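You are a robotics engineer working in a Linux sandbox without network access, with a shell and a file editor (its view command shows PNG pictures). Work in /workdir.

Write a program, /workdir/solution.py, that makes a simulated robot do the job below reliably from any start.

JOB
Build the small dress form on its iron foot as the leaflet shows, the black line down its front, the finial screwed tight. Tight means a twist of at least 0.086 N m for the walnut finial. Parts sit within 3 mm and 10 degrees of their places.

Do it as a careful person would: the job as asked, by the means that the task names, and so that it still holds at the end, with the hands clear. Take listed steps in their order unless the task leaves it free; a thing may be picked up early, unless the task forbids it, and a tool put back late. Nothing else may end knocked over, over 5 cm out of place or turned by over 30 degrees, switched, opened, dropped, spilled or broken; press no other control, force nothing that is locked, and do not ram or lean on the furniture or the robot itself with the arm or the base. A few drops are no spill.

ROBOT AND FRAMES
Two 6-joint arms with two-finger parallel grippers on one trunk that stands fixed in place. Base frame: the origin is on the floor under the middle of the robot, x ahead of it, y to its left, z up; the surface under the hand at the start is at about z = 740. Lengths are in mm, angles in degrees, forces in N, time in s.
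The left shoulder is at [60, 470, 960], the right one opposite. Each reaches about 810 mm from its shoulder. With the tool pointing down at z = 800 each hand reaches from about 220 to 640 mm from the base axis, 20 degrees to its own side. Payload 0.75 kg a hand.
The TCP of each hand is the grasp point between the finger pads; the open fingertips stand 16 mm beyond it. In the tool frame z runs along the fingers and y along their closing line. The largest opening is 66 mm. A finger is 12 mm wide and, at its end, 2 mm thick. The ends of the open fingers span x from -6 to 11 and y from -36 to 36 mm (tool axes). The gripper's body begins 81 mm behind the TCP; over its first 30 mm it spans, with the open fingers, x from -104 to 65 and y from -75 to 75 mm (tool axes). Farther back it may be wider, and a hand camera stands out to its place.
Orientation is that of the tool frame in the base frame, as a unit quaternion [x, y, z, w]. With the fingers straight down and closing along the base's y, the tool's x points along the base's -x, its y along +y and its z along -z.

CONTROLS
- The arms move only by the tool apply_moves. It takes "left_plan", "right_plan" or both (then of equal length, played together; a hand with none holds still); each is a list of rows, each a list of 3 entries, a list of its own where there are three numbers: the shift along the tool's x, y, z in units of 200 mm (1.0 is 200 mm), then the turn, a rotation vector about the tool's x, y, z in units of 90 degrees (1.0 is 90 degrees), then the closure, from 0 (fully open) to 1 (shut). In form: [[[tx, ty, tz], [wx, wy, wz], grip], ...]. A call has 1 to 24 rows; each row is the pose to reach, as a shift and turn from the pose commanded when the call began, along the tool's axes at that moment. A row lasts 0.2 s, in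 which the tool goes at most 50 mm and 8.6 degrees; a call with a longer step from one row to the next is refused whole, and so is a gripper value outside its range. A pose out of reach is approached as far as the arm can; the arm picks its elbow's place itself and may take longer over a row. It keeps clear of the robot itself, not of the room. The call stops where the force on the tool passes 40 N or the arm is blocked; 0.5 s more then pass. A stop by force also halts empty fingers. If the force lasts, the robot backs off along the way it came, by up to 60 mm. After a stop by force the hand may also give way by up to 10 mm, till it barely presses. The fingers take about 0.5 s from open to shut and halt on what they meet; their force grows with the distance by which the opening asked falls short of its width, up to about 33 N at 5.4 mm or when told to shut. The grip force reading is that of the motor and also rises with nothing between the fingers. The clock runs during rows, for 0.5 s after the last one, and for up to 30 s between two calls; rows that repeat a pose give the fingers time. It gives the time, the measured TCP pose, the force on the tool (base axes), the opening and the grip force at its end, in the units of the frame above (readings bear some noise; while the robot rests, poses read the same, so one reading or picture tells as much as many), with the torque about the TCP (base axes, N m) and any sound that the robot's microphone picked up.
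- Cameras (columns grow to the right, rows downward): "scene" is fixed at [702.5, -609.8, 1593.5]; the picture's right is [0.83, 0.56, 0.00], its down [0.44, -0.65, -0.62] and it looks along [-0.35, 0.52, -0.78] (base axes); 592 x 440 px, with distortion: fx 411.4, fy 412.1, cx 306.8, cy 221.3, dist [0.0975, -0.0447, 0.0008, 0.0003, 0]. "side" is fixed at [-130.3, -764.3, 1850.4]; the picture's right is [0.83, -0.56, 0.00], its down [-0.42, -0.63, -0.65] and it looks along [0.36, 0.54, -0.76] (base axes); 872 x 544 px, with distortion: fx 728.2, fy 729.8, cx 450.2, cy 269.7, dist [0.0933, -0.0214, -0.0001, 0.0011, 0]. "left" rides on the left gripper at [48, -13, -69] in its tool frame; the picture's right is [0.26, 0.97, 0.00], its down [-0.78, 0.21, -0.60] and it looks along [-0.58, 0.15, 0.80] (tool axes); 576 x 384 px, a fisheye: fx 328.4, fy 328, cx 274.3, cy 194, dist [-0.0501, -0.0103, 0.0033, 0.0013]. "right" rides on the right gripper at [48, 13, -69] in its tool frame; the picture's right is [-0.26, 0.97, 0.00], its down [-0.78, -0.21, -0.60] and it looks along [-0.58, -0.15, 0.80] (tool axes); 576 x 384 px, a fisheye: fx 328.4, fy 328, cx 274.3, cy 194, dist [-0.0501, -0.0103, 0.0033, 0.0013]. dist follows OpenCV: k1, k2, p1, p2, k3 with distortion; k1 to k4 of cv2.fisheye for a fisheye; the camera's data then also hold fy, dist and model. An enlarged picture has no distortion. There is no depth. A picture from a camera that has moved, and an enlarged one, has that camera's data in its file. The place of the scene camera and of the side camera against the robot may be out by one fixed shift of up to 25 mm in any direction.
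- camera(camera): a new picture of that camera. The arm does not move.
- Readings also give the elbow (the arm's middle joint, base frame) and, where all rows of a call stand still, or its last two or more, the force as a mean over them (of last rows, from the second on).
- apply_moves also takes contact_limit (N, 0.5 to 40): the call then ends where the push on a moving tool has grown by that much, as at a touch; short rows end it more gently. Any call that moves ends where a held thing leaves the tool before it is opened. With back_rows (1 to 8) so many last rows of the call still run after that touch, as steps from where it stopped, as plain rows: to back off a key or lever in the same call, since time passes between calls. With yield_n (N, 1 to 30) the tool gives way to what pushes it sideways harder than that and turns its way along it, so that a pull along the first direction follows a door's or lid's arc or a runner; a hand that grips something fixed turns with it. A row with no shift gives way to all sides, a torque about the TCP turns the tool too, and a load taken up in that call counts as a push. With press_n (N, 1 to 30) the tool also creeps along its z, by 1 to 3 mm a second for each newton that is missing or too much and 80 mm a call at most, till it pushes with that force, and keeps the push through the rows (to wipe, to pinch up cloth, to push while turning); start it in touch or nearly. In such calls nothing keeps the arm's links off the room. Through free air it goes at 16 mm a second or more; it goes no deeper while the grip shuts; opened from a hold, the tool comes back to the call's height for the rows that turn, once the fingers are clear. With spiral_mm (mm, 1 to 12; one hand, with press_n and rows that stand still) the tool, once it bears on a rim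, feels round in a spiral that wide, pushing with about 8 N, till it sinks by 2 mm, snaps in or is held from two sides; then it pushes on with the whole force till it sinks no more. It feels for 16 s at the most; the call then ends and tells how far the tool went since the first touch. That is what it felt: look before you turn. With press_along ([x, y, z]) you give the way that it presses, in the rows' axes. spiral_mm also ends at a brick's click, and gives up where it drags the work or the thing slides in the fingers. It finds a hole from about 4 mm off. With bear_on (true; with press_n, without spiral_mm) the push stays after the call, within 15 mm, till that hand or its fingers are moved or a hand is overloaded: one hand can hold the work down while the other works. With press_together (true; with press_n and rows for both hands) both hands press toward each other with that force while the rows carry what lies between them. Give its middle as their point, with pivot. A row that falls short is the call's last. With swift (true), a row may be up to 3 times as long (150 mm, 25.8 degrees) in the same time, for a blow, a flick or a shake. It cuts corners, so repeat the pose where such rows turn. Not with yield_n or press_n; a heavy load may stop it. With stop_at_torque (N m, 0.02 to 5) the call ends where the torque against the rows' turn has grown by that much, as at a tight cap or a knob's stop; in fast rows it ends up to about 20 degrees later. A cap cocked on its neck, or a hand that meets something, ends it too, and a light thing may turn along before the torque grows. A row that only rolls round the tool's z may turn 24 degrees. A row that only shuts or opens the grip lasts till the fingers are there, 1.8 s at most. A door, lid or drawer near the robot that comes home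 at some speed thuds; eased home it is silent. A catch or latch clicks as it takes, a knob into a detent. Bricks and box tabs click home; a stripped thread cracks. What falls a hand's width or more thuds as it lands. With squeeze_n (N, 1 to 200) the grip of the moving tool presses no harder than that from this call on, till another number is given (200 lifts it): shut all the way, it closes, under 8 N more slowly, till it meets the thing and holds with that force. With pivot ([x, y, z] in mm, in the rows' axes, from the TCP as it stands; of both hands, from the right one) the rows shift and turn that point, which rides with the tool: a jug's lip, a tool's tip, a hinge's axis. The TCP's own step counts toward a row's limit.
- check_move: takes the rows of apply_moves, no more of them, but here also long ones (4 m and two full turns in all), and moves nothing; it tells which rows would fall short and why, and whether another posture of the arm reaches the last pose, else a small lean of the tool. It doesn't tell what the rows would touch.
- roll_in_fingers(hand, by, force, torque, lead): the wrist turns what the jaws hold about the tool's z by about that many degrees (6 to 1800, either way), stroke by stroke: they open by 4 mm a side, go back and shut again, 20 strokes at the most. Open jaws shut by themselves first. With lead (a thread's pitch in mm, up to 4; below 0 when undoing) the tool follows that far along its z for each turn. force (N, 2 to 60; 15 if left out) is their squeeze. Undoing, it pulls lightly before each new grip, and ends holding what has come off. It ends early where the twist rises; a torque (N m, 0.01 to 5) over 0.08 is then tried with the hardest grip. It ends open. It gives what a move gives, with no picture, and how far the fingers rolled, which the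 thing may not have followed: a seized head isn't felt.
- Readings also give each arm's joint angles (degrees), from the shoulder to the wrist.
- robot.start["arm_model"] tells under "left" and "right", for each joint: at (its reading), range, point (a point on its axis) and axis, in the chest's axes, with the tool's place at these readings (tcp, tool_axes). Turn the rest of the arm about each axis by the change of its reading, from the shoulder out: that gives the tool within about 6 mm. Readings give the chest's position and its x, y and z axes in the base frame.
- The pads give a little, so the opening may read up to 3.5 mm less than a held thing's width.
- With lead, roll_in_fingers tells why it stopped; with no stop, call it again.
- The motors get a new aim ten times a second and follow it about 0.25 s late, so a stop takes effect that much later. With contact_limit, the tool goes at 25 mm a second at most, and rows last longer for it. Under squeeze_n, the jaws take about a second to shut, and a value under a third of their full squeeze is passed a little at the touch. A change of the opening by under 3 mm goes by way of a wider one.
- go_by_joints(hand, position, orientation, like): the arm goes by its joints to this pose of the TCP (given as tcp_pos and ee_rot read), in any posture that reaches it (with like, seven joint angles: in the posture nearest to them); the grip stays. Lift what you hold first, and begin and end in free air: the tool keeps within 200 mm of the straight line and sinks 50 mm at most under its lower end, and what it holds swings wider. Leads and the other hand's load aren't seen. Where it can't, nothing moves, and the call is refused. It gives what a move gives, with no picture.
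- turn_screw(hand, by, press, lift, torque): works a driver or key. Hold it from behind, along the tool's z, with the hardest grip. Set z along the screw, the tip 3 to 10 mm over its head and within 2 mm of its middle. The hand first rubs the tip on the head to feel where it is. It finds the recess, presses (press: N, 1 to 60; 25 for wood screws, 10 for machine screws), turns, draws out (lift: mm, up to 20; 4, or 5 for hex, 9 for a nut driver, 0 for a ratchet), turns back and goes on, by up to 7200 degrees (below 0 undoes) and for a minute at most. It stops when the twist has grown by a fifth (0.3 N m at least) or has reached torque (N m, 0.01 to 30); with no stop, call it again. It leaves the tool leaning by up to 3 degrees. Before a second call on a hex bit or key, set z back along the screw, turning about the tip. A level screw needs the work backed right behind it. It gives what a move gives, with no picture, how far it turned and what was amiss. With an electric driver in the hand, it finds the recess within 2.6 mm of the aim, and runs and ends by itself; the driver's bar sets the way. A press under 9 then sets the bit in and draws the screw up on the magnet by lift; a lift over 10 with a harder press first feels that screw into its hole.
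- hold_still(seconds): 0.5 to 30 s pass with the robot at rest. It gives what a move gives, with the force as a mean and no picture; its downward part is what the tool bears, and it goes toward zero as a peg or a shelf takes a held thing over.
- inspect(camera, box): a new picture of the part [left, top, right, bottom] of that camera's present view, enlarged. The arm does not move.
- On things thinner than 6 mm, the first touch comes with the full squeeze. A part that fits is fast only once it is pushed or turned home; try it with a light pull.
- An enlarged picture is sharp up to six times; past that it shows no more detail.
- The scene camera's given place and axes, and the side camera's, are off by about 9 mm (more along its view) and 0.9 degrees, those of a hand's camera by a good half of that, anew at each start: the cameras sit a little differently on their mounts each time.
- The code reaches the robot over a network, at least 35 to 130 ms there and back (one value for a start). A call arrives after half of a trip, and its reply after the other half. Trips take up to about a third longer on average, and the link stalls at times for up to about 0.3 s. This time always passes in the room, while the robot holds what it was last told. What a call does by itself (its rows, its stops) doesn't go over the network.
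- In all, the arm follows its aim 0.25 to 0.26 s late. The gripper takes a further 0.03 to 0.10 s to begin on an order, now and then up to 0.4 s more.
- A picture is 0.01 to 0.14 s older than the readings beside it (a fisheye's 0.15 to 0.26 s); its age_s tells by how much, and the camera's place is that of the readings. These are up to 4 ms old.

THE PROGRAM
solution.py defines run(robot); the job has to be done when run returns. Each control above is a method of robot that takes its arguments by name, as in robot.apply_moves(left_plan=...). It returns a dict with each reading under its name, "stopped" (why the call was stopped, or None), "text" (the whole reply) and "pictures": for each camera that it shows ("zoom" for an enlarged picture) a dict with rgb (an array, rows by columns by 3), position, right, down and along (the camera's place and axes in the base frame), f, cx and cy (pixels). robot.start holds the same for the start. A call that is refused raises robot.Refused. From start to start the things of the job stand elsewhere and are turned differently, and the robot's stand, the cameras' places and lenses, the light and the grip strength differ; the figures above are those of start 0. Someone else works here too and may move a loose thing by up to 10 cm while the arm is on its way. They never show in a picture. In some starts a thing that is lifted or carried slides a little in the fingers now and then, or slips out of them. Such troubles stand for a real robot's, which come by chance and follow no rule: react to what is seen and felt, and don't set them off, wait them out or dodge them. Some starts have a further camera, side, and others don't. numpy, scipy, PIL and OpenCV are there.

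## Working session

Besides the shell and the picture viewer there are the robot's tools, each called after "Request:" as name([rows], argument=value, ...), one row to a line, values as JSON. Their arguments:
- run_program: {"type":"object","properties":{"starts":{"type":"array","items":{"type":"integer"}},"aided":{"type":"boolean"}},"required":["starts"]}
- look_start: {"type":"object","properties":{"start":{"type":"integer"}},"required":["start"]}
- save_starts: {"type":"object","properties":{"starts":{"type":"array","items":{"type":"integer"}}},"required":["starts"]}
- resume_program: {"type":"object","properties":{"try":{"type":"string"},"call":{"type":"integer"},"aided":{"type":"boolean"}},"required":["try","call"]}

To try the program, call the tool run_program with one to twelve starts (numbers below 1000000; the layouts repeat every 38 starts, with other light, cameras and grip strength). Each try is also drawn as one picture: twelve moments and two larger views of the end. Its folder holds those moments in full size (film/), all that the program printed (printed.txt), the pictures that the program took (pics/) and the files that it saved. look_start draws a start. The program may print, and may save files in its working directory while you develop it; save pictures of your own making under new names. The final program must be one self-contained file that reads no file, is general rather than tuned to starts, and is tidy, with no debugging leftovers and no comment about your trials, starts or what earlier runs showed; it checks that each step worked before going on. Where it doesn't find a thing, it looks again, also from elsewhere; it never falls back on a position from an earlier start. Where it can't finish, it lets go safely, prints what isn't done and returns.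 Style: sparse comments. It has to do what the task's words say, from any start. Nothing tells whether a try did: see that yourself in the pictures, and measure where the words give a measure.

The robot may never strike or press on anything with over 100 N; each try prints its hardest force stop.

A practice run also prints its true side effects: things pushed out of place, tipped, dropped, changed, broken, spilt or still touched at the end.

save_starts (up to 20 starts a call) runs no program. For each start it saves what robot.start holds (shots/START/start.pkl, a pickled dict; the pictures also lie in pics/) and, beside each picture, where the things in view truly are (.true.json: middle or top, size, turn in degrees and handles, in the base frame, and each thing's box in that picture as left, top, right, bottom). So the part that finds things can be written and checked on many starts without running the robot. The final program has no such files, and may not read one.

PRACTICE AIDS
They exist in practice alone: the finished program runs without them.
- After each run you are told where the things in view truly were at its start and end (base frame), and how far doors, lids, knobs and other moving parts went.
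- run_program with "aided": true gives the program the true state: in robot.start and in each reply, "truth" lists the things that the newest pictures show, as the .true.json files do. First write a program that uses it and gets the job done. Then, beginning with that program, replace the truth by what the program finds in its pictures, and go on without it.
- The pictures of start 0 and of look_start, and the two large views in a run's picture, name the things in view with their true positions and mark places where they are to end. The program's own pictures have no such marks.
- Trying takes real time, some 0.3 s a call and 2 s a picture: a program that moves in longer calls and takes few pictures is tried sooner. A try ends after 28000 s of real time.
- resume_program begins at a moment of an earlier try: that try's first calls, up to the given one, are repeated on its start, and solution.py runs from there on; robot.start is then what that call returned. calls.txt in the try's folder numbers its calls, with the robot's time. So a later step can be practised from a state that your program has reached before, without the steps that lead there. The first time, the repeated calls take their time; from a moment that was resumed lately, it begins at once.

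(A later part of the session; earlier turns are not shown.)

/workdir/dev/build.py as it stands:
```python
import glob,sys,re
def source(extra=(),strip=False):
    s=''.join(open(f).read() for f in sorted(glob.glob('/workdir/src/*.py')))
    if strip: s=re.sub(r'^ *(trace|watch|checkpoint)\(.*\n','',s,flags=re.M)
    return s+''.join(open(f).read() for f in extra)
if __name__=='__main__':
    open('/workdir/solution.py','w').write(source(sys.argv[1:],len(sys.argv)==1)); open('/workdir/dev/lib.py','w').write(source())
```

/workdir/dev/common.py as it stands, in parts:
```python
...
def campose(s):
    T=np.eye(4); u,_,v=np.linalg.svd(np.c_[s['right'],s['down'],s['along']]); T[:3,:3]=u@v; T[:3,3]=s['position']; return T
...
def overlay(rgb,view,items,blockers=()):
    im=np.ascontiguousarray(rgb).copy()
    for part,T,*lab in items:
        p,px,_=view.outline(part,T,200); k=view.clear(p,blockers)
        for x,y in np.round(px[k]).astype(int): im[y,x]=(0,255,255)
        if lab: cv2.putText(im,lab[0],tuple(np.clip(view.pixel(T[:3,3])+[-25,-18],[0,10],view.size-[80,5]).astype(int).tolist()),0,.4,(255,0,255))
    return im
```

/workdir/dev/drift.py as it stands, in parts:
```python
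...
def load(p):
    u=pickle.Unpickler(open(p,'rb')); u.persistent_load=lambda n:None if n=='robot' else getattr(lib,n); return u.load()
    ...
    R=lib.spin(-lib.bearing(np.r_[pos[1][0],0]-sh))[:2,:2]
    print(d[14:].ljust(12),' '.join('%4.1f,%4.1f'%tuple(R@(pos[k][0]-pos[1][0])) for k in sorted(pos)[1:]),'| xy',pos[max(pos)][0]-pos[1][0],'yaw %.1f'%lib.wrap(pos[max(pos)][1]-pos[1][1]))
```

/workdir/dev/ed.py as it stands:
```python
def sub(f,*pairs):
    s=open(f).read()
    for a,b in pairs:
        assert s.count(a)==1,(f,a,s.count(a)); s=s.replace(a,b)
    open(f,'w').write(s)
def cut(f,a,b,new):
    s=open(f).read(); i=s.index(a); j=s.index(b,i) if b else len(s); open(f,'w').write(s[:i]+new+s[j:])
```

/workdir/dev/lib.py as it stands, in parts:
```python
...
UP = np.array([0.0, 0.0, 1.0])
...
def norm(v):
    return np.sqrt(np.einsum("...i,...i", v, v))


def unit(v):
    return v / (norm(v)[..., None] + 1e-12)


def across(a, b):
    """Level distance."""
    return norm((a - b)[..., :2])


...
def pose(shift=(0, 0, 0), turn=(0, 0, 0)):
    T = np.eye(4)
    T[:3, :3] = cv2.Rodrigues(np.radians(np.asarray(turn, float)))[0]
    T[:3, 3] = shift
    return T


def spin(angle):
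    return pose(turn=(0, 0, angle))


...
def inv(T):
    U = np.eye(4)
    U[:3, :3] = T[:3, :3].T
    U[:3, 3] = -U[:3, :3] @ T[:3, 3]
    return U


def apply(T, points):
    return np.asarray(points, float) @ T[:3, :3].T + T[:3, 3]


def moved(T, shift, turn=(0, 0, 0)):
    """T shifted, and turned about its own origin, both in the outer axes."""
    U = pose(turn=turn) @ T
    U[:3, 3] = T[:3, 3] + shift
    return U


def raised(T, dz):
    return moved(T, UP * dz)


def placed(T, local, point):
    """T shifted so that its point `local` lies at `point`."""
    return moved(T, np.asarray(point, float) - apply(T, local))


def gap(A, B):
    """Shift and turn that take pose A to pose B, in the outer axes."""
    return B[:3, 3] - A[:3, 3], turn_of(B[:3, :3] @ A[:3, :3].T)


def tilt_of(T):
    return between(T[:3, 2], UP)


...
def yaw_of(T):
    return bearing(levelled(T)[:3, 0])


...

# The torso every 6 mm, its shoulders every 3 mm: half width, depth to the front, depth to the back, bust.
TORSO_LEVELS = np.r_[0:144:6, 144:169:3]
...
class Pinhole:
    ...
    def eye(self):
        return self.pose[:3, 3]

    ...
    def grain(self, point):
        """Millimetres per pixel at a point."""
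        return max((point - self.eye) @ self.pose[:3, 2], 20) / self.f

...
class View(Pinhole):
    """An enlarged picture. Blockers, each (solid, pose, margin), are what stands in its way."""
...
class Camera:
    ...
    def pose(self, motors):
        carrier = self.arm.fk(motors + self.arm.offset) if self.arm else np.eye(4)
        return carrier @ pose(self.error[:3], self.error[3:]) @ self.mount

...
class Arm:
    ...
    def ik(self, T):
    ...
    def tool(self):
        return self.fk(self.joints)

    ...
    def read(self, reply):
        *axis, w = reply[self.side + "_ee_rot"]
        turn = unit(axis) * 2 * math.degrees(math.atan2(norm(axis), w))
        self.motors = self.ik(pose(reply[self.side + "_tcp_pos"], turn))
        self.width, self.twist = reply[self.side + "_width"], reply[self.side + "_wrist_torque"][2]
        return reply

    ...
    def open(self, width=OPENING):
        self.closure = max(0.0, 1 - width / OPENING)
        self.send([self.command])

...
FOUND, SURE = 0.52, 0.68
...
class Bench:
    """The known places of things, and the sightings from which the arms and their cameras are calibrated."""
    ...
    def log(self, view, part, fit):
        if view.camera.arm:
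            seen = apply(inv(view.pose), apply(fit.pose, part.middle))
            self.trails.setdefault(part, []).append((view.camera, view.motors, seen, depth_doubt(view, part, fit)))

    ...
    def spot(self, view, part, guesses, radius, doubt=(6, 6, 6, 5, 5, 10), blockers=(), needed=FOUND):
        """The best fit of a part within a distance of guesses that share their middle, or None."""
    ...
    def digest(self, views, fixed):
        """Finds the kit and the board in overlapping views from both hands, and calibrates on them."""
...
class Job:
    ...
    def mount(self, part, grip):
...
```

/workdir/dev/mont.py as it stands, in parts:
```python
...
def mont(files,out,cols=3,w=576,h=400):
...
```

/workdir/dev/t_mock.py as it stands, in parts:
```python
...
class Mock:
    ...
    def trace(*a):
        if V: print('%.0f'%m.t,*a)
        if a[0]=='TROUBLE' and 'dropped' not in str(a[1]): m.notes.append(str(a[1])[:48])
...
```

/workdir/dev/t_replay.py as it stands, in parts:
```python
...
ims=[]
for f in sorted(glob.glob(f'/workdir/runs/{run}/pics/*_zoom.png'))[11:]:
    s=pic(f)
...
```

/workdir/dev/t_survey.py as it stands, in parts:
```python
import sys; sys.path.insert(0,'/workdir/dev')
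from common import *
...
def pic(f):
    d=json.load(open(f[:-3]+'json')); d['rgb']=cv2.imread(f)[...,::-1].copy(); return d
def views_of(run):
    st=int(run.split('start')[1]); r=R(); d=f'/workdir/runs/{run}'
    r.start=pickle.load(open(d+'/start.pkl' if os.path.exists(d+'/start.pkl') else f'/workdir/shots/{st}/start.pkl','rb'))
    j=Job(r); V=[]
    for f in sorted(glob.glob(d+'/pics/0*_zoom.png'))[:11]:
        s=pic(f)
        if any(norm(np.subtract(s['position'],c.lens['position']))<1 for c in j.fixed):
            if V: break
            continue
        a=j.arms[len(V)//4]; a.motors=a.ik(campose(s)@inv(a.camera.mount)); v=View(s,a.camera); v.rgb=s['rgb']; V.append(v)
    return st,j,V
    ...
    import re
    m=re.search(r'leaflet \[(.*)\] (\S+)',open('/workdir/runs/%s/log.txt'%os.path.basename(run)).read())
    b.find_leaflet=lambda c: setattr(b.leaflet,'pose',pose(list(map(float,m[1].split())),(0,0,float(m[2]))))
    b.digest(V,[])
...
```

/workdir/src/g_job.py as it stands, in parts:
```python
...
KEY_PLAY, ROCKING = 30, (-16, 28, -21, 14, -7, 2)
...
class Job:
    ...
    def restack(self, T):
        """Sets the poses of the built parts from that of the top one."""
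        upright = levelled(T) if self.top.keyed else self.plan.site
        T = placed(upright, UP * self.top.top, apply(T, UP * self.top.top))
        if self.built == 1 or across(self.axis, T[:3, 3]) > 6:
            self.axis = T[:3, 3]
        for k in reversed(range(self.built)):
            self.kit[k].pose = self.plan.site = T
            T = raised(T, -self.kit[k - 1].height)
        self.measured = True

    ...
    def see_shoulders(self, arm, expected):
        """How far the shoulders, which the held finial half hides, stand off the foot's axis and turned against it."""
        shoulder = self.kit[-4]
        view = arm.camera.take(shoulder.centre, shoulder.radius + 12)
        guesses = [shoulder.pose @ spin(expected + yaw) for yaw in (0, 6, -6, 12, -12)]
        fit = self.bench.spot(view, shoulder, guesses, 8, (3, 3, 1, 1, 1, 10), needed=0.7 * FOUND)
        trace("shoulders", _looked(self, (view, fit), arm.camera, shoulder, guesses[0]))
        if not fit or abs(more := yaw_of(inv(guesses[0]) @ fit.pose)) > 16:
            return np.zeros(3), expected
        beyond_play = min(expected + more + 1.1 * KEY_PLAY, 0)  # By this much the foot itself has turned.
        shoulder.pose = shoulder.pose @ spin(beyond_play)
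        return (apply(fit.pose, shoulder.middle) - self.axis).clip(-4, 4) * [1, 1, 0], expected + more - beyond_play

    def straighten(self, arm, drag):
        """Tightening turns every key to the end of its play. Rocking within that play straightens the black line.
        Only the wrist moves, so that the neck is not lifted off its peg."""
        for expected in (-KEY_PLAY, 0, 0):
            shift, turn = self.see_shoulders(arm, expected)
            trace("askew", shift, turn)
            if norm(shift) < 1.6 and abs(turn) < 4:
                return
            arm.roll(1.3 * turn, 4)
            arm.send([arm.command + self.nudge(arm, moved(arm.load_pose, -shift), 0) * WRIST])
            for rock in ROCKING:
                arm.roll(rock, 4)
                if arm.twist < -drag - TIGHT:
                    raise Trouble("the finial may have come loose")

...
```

View /tmp/m.png

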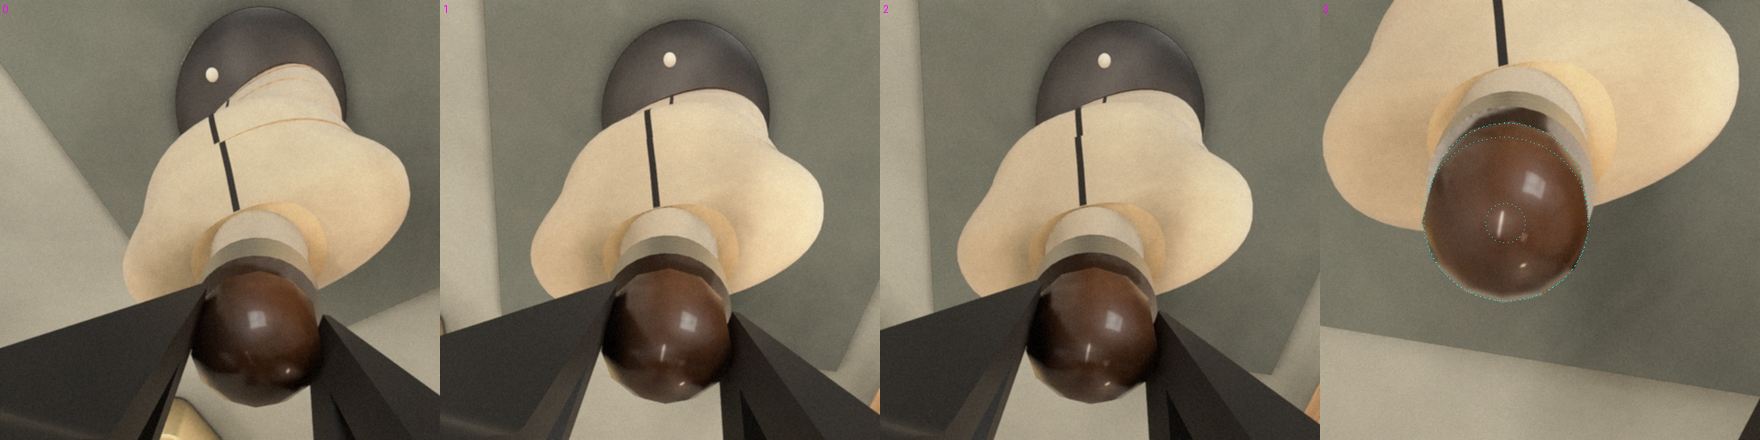

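```bash
cd /workdir && cat > dev/t_foot.py <<'E'
import sys; sys.path.insert(0,'/workdir/dev')
from t_survey import *
lib.trace=lambda *a:0
END={'034_start30':((434,-228,-50),(436,-228,-47)),'034_start31':((456,-251,134),(456,-249,136)),'034_start32':((416,-221,-90),(418,-220,-88)),'034_start33':((446,-238,-89),(446,-238,-87)),
'034_start34':((429,-224,-22),(430,-223,-21)),'034_start35':((440,229,23),(444,228,22)),'034_start36':((464,282,-91),(465,280,-90)),'034_start37':((443,231,-87),(441,230,-86))}
for d in glob.glob('/workdir/runs/025_*'):
    T={l.split()[3]:eval(l[l.index('{'):]) for l in open(d+'/log.txt') if 'TRUTH' in l}
    END[d[14:]]=(next(t['foot'] for t in T.values() if 'foot' in t),T['end']['neck'][:2]+T['end']['shoulder'][2:])
for run in sorted(END)[int(sys.argv[1])::2]:
    (x,y,yaw),top=END[run]
    st,j,V=views_of(run); b=j.bench; nominal=[a.camera.mount.copy() for a in j.arms]
    b.find_leaflet=lambda c:None
    b.digest(V,[]); k=int(y<0); a=j.arms[k]
    T=pose((x,y,b.table+9),(0,0,yaw)); seats=[]
    for p in b.kit: seats.append(T); p.pose=None; T=raised(T,p.height)
    foot,sh=b.kit[0],b.kit[-4]; views=[]
    for f in sorted(glob.glob(f'/workdir/runs/{run}/pics/*_zoom.png'))[11:]:
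        s=json.load(open(f[:-3]+'json'))
        if across(np.array(s['position']),T[:3,3])>90: continue
        m=a.ik(campose(s)@inv(nominal[k])); views.append((f,m,s['position'][2]))
    def view(f,m,w=66):
        a.motors=m; a.width=w; s=pic(f); v=View(s,a.camera,True); v.rgb=s['rgb']; return v
    pair=next((p,q) for p,q in zip(views,views[1:]) if p[2]<920 and abs(abs(p[1][5]-q[1][5])-180)<8)
    seen=[b.spot(view(*p[:2]),foot,[seats[0]],14,(4,4,4,2.5,2.5,6)).pose for p in pair]
    half=(apply(seen[0],UP*20)-apply(seen[1],UP*20))*[.5,.5,0]; a.camera.mount[:3,3]+=half@a.tool[:3,:3]; axis=apply(seen[1],UP*29)+half
    seats=[moved(U,(axis-U[:3,3])*[1,1,0]) for U in seats]
    for p,U in zip(b.kit,seats): p.pose=U
    out=[]
    for f,m,_ in views[-4:-1]:
        v=view(f,m,24)
        if v.size[0]/2*v.grain(sh.centre)<50: continue
        fs=b.spot(v,sh,[sh.pose@spin(w) for w in (0,6,-6,-30)],8,(3,3,1,1,1,10),needed=.36)
        ff=b.spot(v,foot,[foot.pose],10,(5,5,.01,.01,.01,5),needed=.2)
        out.append((fs,ff,m[5]))
    fs,ff,r=out[-1]; s=apply(fs.pose,sh.middle)[:2]
    print(run,'true',np.subtract(top,(x,y,yaw)),'by axis',s-axis[:2],'by foot',s-ff.pose[:2,3],'yaw %.1f'%yaw_of(inv(ff.pose)@fs.pose),'roll %d'%r,'| foot-axis',*['%s q%.2f s%.2f'%(o[1].pose[:2,3]-axis[:2],o[1].quality,o[1].share) for o in out if o[1]],flush=True)
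E
time (python3 dev/t_foot.py 0 > /tmp/f0 2>&1 & python3 dev/t_foot.py 1 > /tmp/f1 2>&1; wait); sort /tmp/f0 /tmp/f1 | tr -s ' ' | cut -c1-220
```

```text
025_start76 true [2. 1. 0.] by axis [1.43 0.55] by foot [-0.56 0.29] yaw -0.5 roll -118 | foot-axis [ 1.57 -0.52] q0.38 s0.36 [1.98 0.26] q0.51 s0.33
025_start79 true [1. 0. 1.] by axis [ 0.28 -0.66] by foot [ 2.11 -1.7 ] yaw 0.2 roll -105 | foot-axis [-0.78 0.28] q0.63 s0.36 [-1.83 1.04] q0.49 s0.36
025_start82 true [0. 1. 1.] by axis [0.65 0.08] by foot [0.29 1.59] yaw -0.3 roll -100 | foot-axis [-0.36 -1.32] q0.35 s0.35 [ 0.36 -1.51] q0.58 s0.33
025_start83 true [ 0. 0. -1.] by axis [-1.78 0.58] by foot [ 0.21 -0.1 ] yaw -1.1 roll -106 | foot-axis [-1.58 1.21] q0.68 s0.35 [-1.99 0.68] q0.69 s0.35
025_start84 true [1. 0. 0.] by axis [0.68 0.17] by foot [0.25 1.2 ] yaw 1.2 roll -106 | foot-axis [-0.41 -0.87] q0.56 s0.32 [ 0.42 -1.04] q0.58 s0.37
025_start89 true [-1. 1. -1.] by axis [-0.58 -1.02] by foot [-0.26 0.39] yaw -0.3 roll -114 | foot-axis [-0.87 0.12] q0.59 s0.36 [-0.31 -1.41] q0.56 s0.31
025_start90 true [ 2. -1. 2.] by axis [0.27 0.07] by foot [ 3.29 -2.07] yaw 2.4 roll -107 | foot-axis [-2.56 2.42] q0.50 s0.37 [-3.02 2.14] q0.38 s0.34
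025_start91 true [ 1. -1. 0.] by axis [ 0.55 -1.27] by foot [ 0.73 -0.35] yaw 0.4 roll -95 | foot-axis [-0.3 -0.63] q0.49 s0.33 [-0.18 -0.93] q0.50 s0.36
025_start92 true [-1. 2. 0.] by axis [-0.1 0.42] by foot [-0.44 0.72] yaw -0.8 roll -110 | foot-axis [ 0.16 -0.39] q0.45 s0.37 [ 0.27 -0.48] q0.52 s0.33 [ 0.34 -0.3 ] q0.52 s0.33
025_start93 true [1. 1. 0.] by axis [-0.59 0.84] by foot [0.03 0.59] yaw 0.1 roll -112 | foot-axis [-0.73 0.82] q0.64 s0.36 [-0.9 0.29] q0.66 s0.36 [-0.62 0.26] q0.65 s0.36
025_start94 true [1. 1. 0.] by axis [-0.46 0.77] by foot [ 0.16 -0.02] yaw -1.2 roll -108 | foot-axis [-0.9 0.82] q0.44 s0.34 [-0.62 0.79] q0.47 s0.34
025_start95 true [ 2. -1. -1.] by axis [ 0.42 -0.92] by foot [ 0.99 -0.72] yaw -0.7 roll -76 | foot-axis [-0.97 0.28] q0.64 s0.37 [-0.57 -0.21] q0.67 s0.34
034_start30 true [2 0 3] by axis [-0.2 1.13] by foot [ 1.56 -1.81] yaw 0.9 roll -84 | foot-axis [-0.28 2.1 ] q0.47 s0.33 [-1.76 2.94] q0.42 s0.25
034_start31 true [0 2 2] by axis [0.73 0.47] by foot [1.84 0.45] yaw 1.9 roll -113 | foot-axis [-0.37 0.89] q0.42 s0.34 [-1.04 0.12] q0.41 s0.35 [-1.1 0.02] q0.41 s0.36
034_start32 true [2 1 2] by axis [0.8 0.3] by foot [-0.22 1.02] yaw 2.0 roll -122 | foot-axis [ 1.22 -1.13] q0.41 s0.32 [ 1.02 -0.71] q0.52 s0.32
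034_start33 true [0 0 2] by axis [-0.01 -0.51] by foot [0.47 0.51] yaw 0.4 roll -114 | foot-axis [-1.03 -1.27] q0.26 s0.26 [-0.48 -1.01] q0.49 s0.28
034_start34 true [1 1 1] by axis [-0.09 0.13] by foot [ 1.66 -0.56] yaw 0.7 roll -108 | foot-axis [-0.05 0.3 ] q0.51 s0.33 [-1.75 0.68] q0.51 s0.30
034_start35 true [ 4 -1 -1] by axis [ 5.9 -2.54] by foot [ 6.67 -1.34] yaw -1.7 roll -112 | foot-axis [-1.44 -0.43] q0.65 s0.35 [-0.86 -0.96] q0.61 s0.38 [-0.76 -1.2 ] q0.59 s0.39
034_start36 true [ 1 -2 1] by axis [ 5.07 -4.33] by foot [ 4.05 -2.29] yaw 0.0 roll -108 | foot-axis [ 0.06 -1.82] q0.52 s0.31 [ 1.02 -2.04] q0.37 s0.37
034_start37 true [-2 -1 1] by axis [ 0.82 -0.48] by foot [-1.26 0.28] yaw 0.4 roll -91 | foot-axis [ 0.98 -1.26] q0.65 s0.33 [ 2.08 -0.76] q0.44 s0.28
real	2m26.711s
user	4m33.026s
sys	0m0.732s
```

```bash
cd /workdir && python3 - <<'E'
import sys; sys.path.insert(0,'dev')
from ed import *
sub('src/g_job.py',("across(self.axis, T[:3, 3]) > 6:","across(self.axis, T[:3, 3]) > 10:"),
("""        shoulder = self.kit[-4]
""","""        foot, shoulder, axis = self.kit[0], self.kit[-4], self.axis
"""),
("""        return (apply(fit.pose, shoulder.middle) - self.axis).clip(-4, 4) * [1, 1, 0], expected + more - beyond_play
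""","""        base = self.bench.spot(view, foot, [moved(foot.pose, (axis - foot.centre) * [1, 1, 0])], 12,
                               (5, 5, 0.01, 0.01, 0.01, 5), needed=0.7 * FOUND)
        trace("base", base and base.pose[:2, 3] - axis[:2])
        if base:
            axis = base.pose[:3, 3] if across(base.pose[:3, 3], axis) > 4 else (base.pose[:3, 3] + axis) / 2
        return (apply(fit.pose, shoulder.middle) - axis).clip(-4, 4) * [1, 1, 0], expected + more - beyond_play
"""),
("for expected in (-KEY_PLAY, 0, 0):","for expected in (-KEY_PLAY, 0, 0, 0):"),
("norm(shift) < 1.6 and","norm(shift) < 1.3 and"),
("moved(arm.load_pose, -shift), 0)","moved(arm.load_pose, -0.75 * shift), 0)"))
E
cat > dev/sheet.py <<'E'
import sys,glob,cv2,numpy as np
run,a,b=sys.argv[1],int(sys.argv[2]),int(sys.argv[3]); w=int(sys.argv[4]) if len(sys.argv)>4 else 170
fs=[f for f in sorted(glob.glob(f'/workdir/runs/{run}/pics/*_zoom.png')) if a<=int(f.split('/')[-1][:3])<=b]
ims=[]
for f in fs:
    im=cv2.imread(f); s=w/max(im.shape[:2]); im=cv2.resize(im,None,fx=s,fy=s,interpolation=cv2.INTER_AREA); c=np.zeros((w,w,3),np.uint8); c[:im.shape[0],:im.shape[1]]=im[:w,:w]
    cv2.putText(c,f.split('/')[-1][:3],(2,14),0,.5,(255,0,255),2); ims.append(c)
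n=1700//w; ims+=[ims[0]*0]*(-len(ims)%n)
cv2.imwrite('/tmp/m.png',np.vstack([np.hstack(ims[k:k+n]) for k in range(0,len(ims),n)]))
E
python3 dev/sheet.py 034_start36 30 290
```

```text
(no output)
```

View /tmp/m.png

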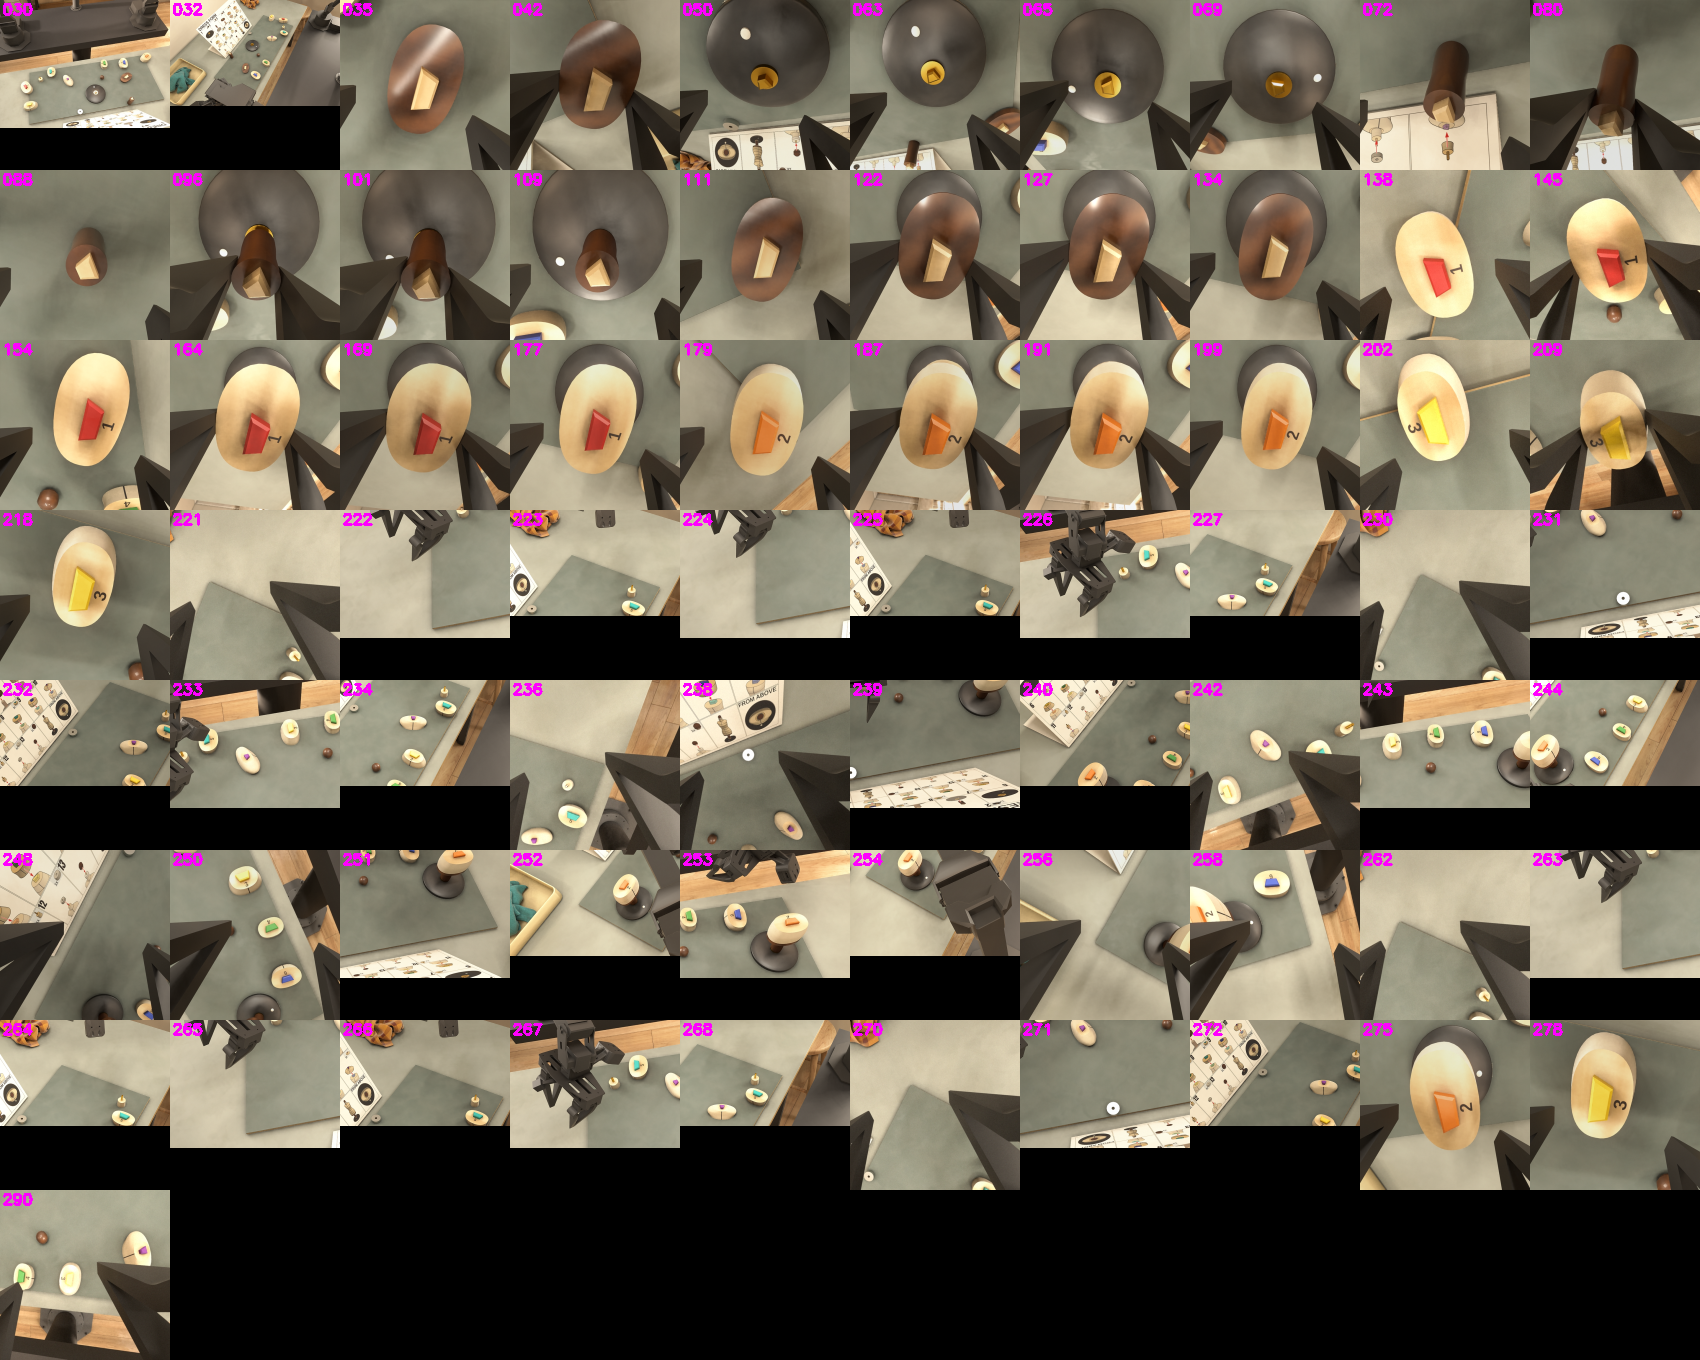

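```bash
cd /workdir && cat > dev/t_one.py <<'E'
import sys; sys.path.insert(0,'/workdir/dev')
from t_survey import *
lib.trace=lambda *a:0
run,n,k,name=sys.argv[1],int(sys.argv[2]),int(sys.argv[3]),sys.argv[4]
st,j,V=views_of(run); b=j.bench; nominal=[a.camera.mount.copy() for a in j.arms]
b.find_leaflet=lambda c:None
b.digest(V,[]); a=j.arms[k]
for p in b.kit: p.pose=None
part=next(p for p in b.kit if p.name==name)
s=pic(f'/workdir/runs/{run}/pics/{n:03d}_zoom.png'); a.motors=a.ik(campose(s)@inv(nominal[k])); a.width=66; v=View(s,a.camera,True); v.rgb=s['rgb']
ray=v.ray(v.size/2); c=v.eye+ray*(b.table+9+part.middle[2]-v.eye[2])/ray[2]
fit=b.spot(v,part,[placed(spin(y),part.middle,c) for y in range(0,360,10)],25,needed=0)
print('centre',c,'fit q%.2f'%fit.quality,apply(fit.pose,part.middle),yaw_of(fit.pose),tilt_of(fit.pose))
pickle.dump((v.rgb,v.f,v.centre,v.pose,v.blockers,c,fit.pose),open('/tmp/one.pkl','wb'))
ims=[overlay(v.rgb,v,[(part,fit.pose)])]; rng=np.random.default_rng(0)
for i in range(24):
    d=rng.normal(0,4,3)*[1,1,.3]; T=placed(spin(yaw_of(fit.pose)+rng.normal(0,3)),part.middle,c+d)
    f=b.spot(v,part,[T@spin(y) for y in (0,12,-12,180)],14,needed=0); print(gap(T,fit.pose)[0].round(0),'%.2f'%f.quality,end=' | ')
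    if f.quality<.6 and len(ims)<4: ims.append(overlay(v.rgb,v,[(part,f.pose)]))
mont(ims,'/tmp/m.png',4,440,440)
E
python3 dev/t_one.py 034_start36 218 0 belly
```

```text
centre [347.66 -30.04 746.92] fit q0.94 [341.26 -32.96 745.21] 176.309117113619 0.7579541776575118
[-7. -2. -2.] 0.94 | [-4. -4. -3.] 0.94 | [-4.  2. -1.] 0.94 | [ 3. -2. -0.] 0.94 | [-4. -2. -2.] 0.94 | [-6. -8. -1.] 0.94 | [-10.  -3.  -1.] 0.94 | [-5. -4. -0.] 0.94 | [-6. -5. -2.] 0.94 | [-4. -2. -3.] 0.94 | [-1. -9. -3.] 0.94 | [-8. -2. -3.] 0.94 | [-14.  -8.  -2.] 0.94 | [-6. -5. -0.] 0.94 | [-8. -6. -0.] 0.94 | [-5.  2. -4.] 0.94 | [-8. -2. -4.] 0.94 | [-9.  6. -2.] 0.94 | [-11.  -0.  -4.] 0.94 | [-4. -7. -2.] 0.94 | [-7. -0. -1.] 0.94 | [-1. -5. -2.] 0.94 | [ -3. -10.  -1.] 0.94 | [-5.  0. -2.] 0.94 | 
```

View /tmp/m.png

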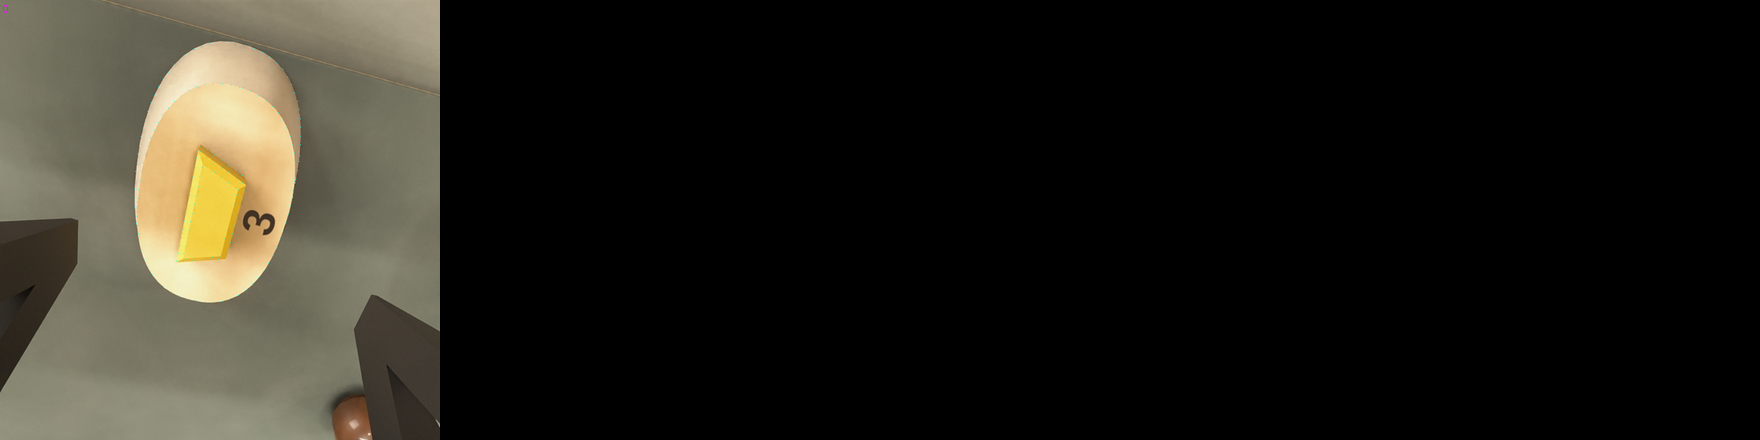

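```bash
cd /workdir && grep -n "0.75 \* shift\|> 10:" src/g_job.py && cat > dev/t_one2.py <<'E'
import sys; sys.path.insert(0,'/workdir/dev')
from common import *
import types
rgb,f,centre,P,blockers,c,F=pickle.load(open('/tmp/one.pkl','rb'))
cam=types.SimpleNamespace(arm=None,pose=lambda m:P); v=View(dict(rgb=rgb,f=f,cx=centre[0],cy=centre[1]),cam,True); v.blockers=blockers
b=Bench([]); part=b.kit[5]
for dy in (0,10,-10,20,-20,30,-30,180,185,175,190,170):
    out=[]
    for dz in (-6,0,6):
        T=placed(spin(yaw_of(F)+dy),part.middle,c+unit(v.eye-c)*dz)
        f=b.spot(v,part,[T@spin(y) for y in (0,12,-12,180)],14,needed=0); out.append('%.2f'%f.quality)
    print(dy,*out)
print(c,b.table)
E
python3 dev/t_one2.py; sed -n 175,200p runs/034_start36/calls.txt
```

```text
31:        if np.abs(arm.aim - PARK)[:3].max() > 10:
171:        if norm(shift) > 9 or norm(turn) > 10:
180:        if part.slab and tilt_of(T) > 10:
247:        if self.built == 1 or across(self.axis, T[:3, 3]) > 10:
486:            arm.send([arm.command + self.nudge(arm, moved(arm.load_pose, -0.75 * shift), 0) * WRIST])
0 0.94 0.94 0.94
10 0.94 0.94 0.94
-10 0.94 0.94 0.94
20 0.94 0.94 0.94
-20 0.94 0.94 0.94
30 0.94 0.94 0.94
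-30 0.94 0.94 0.94
180 0.94 0.94 0.94
185 0.94 0.94 0.94
175 0.94 0.94 0.94
190 0.94 0.94 0.94
170 0.94 0.94 0.94
[347.66 -30.04 746.92] 740.0
175 258.9 s apply_moves
176 259.8 s apply_moves
177 263.9 s apply_moves
178 263.9 s inspect
179 265.1 s apply_moves
180 266.3 s apply_moves
181 267.2 s apply_moves
182 268.8 s apply_moves
183 269.8 s apply_moves
184 274.1 s apply_moves
185 278.5 s apply_moves
186 278.6 s inspect
187 283.2 s apply_moves
188 286.4 s apply_moves
189 286.4 s inspect
190 286.6 s inspect
191 286.8 s inspect
192 287.0 s inspect
193 287.1 s inspect
194 287.3 s inspect
195 288.2 s inspect
196 289.8 s apply_moves
197 289.8 s inspect
198 290.0 s inspect
199 290.9 s inspect
200 291.0 s inspect
```

```bash
cd /workdir && python3 - <<'E'
import sys; sys.path.insert(0,'dev')
from ed import *
sub('dev/t_survey.py',("""open('/workdir/runs/%s/log.txt'%os.path.basename(run)).read())""","""''.join(open(f).read() for f in glob.glob('/workdir/runs/%s/log.txt'%os.path.basename(run))))"""),("lambda c: setattr(","lambda c: m and setattr("))
E
python3 dev/t_survey.py 034_start30 034_start31 034_start32 034_start33 034_start34 034_start37 > /tmp/s1 & python3 dev/t_survey.py -v 034_start36; cp /tmp/m.png /tmp/m2.png; wait; cat /tmp/s1
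```

```text
tips 96.31312019071902 [-2.03  5.83 -1.48] [ 0.17 -0.12 -0.33]
tips 97.10548685153958 [ 2.07  0.2  -6.77] [-0.08 -0.    0.24]
  v 0 plat(0.76 z751) plat(0.75 z750) hip(0.84 z746) wais(0.88 z745) bust(0.68 z751) bust(0.69 z751)
  v 1 bust(0.70 z758)
  v 2 foot(0.90 z747) colu(0.79 z738) bust(0.78 z758) shou(0.69 z752)
  v 3 shou(0.76 z742)
  v 4 hem(0.69 z738) bell(0.73 z742) rib(0.72 z750)
  v 5 hem(0.81 z742) bell(0.70 z749) rib(0.73 z748)
  v 6 bell(0.79 z737) bell(0.79 z739)
  v 7 rib(0.75 z735) rib(0.75 z735)
  v 0 fini(0.79 z737) fini(0.79 z736)
  v 1 fini(0.73 z739) fini(0.73 z739)
  v 2 ring(0.89 z744) ring(0.89 z744) fini(0.99 z735)
  v 3 neck-FALSE(0.77 z741) ring(0.89 z743) ring(0.89 z743) fini(0.99 z737)
  v 4 neck(0.87 z763) neck(0.87 z762) ring-FALSE(0.88 z721) ring-FALSE(0.88 z721) ring(0.82 z750)
  v 5 neck(0.89 z740) neck(0.89 z740) ring(0.82 z753) ring(0.82 z753) ring-FALSE(0.75 z688)
  v 6 neck(0.86 z735) fini(0.99 z734) fini(0.99 z734)
  v 7 neck(0.89 z738) neck(0.91 z738) ring-FALSE(0.66 z682) fini(0.99 z723)
36 t 11.6 board [15.19  2.77] 0.5 table 725.9 foot:10,Y1,T0/0 hem:23,Y0,T13/13 shoulder:16,Y1,T0/0 ring:10,Y0,T0/0 finial:10,Y-0,T0/0
      [ 0.16  2.18 -1.43  0.19 -1.31  4.53] [-0.05  0.03  0.17  0.18  0.18  0.02]
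      [-0.68  5.02 -6.13 -2.51  4.39 -1.59] [ 1.55  0.05 -0.01  0.03  1.04 -0.01]
tips 96.05382381762438 [  3.89  -4.38 -10.13] [-0.04  0.04  0.14]
tips 96.45864290155187 [-6.43  1.18  4.09] [-0.17  0.08  0.78]
30 t 11.4 board [-1.99  3.99] -0.3 table 740.7 
      [ 1.03 -0.3   0.22 -1.66  1.57  2.87] [-0.14  0.1  -0.09  0.17 -0.31  0.02]
      [-1.33  0.42 -0.78  4.55  1.82 -0.37] [ 0.01  0.08 -0.08  0.47 -0.15 -0.  ]
tips 93.78101114235271 [-8.2   3.28 -1.12] [-0.27 -0.09  0.23]
tips 95.46373394563251 [1.37 0.51 4.51] [ 0.34 -0.05 -0.08]
31 t 12.8 board [-0.31 -5.39] -0.3 table 740.7 column:10,Y41,T54/63 belly:9,Y-1,T0/0 neck:MISSING
      [-1.12  0.06 -0.27  0.94 -2.22  1.22] [ 0.04 -0.04  0.04 -0.12  0.03  0.01]
      [-0.18 -0.05  0.15 -1.65  1.65  0.1 ] [-0.02 -0.01 -0.01  0.04 -0.08  0.  ]
tips 96.81061649801876 [ 2.29 -2.01 -0.78] [ 0.01 -0.09 -0.17]
tips 93.84675116692868 [-4.33 -2.61 11.24] [-0.31  0.17  0.45]
32 t 14.1 board [2.82 0.8 ] 0.6 table 740.4 
      [ 1.33  0.17 -0.81 -2.07  2.43  0.99] [-0.07  0.03  0.01 -0.32 -0.07  0.01]
      [-0.48 -0.42  0.27  2.29 -1.8  -0.19] [ 0.09  0.01  0.    0.05  0.41 -0.  ]
tips 96.70804227697745 [ 1.22 -0.18  0.54] [ 0.16  0.07 -0.06]
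tips 96.67361793388363 [-4.52  3.63 -7.05] [ 0.14 -0.1  -0.33]
33 t 13.0 board [0.53 1.81] -0.0 table 739.7 belly:MISSING
      [ 0.63 -0.05 -0.19 -1.88  0.42 -0.37] [-0.02  0.08 -0.02 -0.05  0.3  -0.  ]
      [-0.15 -0.15  0.11  0.13 -0.09  0.22] [ 0.1   0.02  0.07  0.09 -0.06  0.  ]
tips 95.68546701965501 [-4.91  5.33  4.22] [-0.23  0.19 -0.24]
tips 94.89354500215833 [-0.14 -0.36  2.09] [0.06 0.07 0.24]
34 t 26.1 board [-5.49  0.75] -0.3 table 741.8 plate:MISSING
      [ 0.68 -0.17 -0.22 -1.76  2.67 -1.4 ] [ 0.   -0.02  0.05 -0.41  0.31 -0.01]
      [-0.73 -0.09  0.16  1.76  2.11 -4.55] [-0.08 -0.07 -0.07  0.5   0.04 -0.02]
tips 94.98986913188132 [-5.4  -2.57  8.47] [ 0.13  0.01 -0.3 ]
tips 95.71635791234655 [-1.79  2.65  6.31] [-0.2   0.25 -0.03]
37 t 10.5 board [-5.33  2.3 ] 0.4 table 739.2 
      [-0.95  0.14  0.49  3.4   1.17 -0.82] [ 0.11 -0.05  0.05  0.44  0.16 -0.01]
      [ 1.32  0.58 -0.52 -2.95  1.33 -1.57] [ 0.03  0.02  0.04 -0.05  0.04 -0.01]
```

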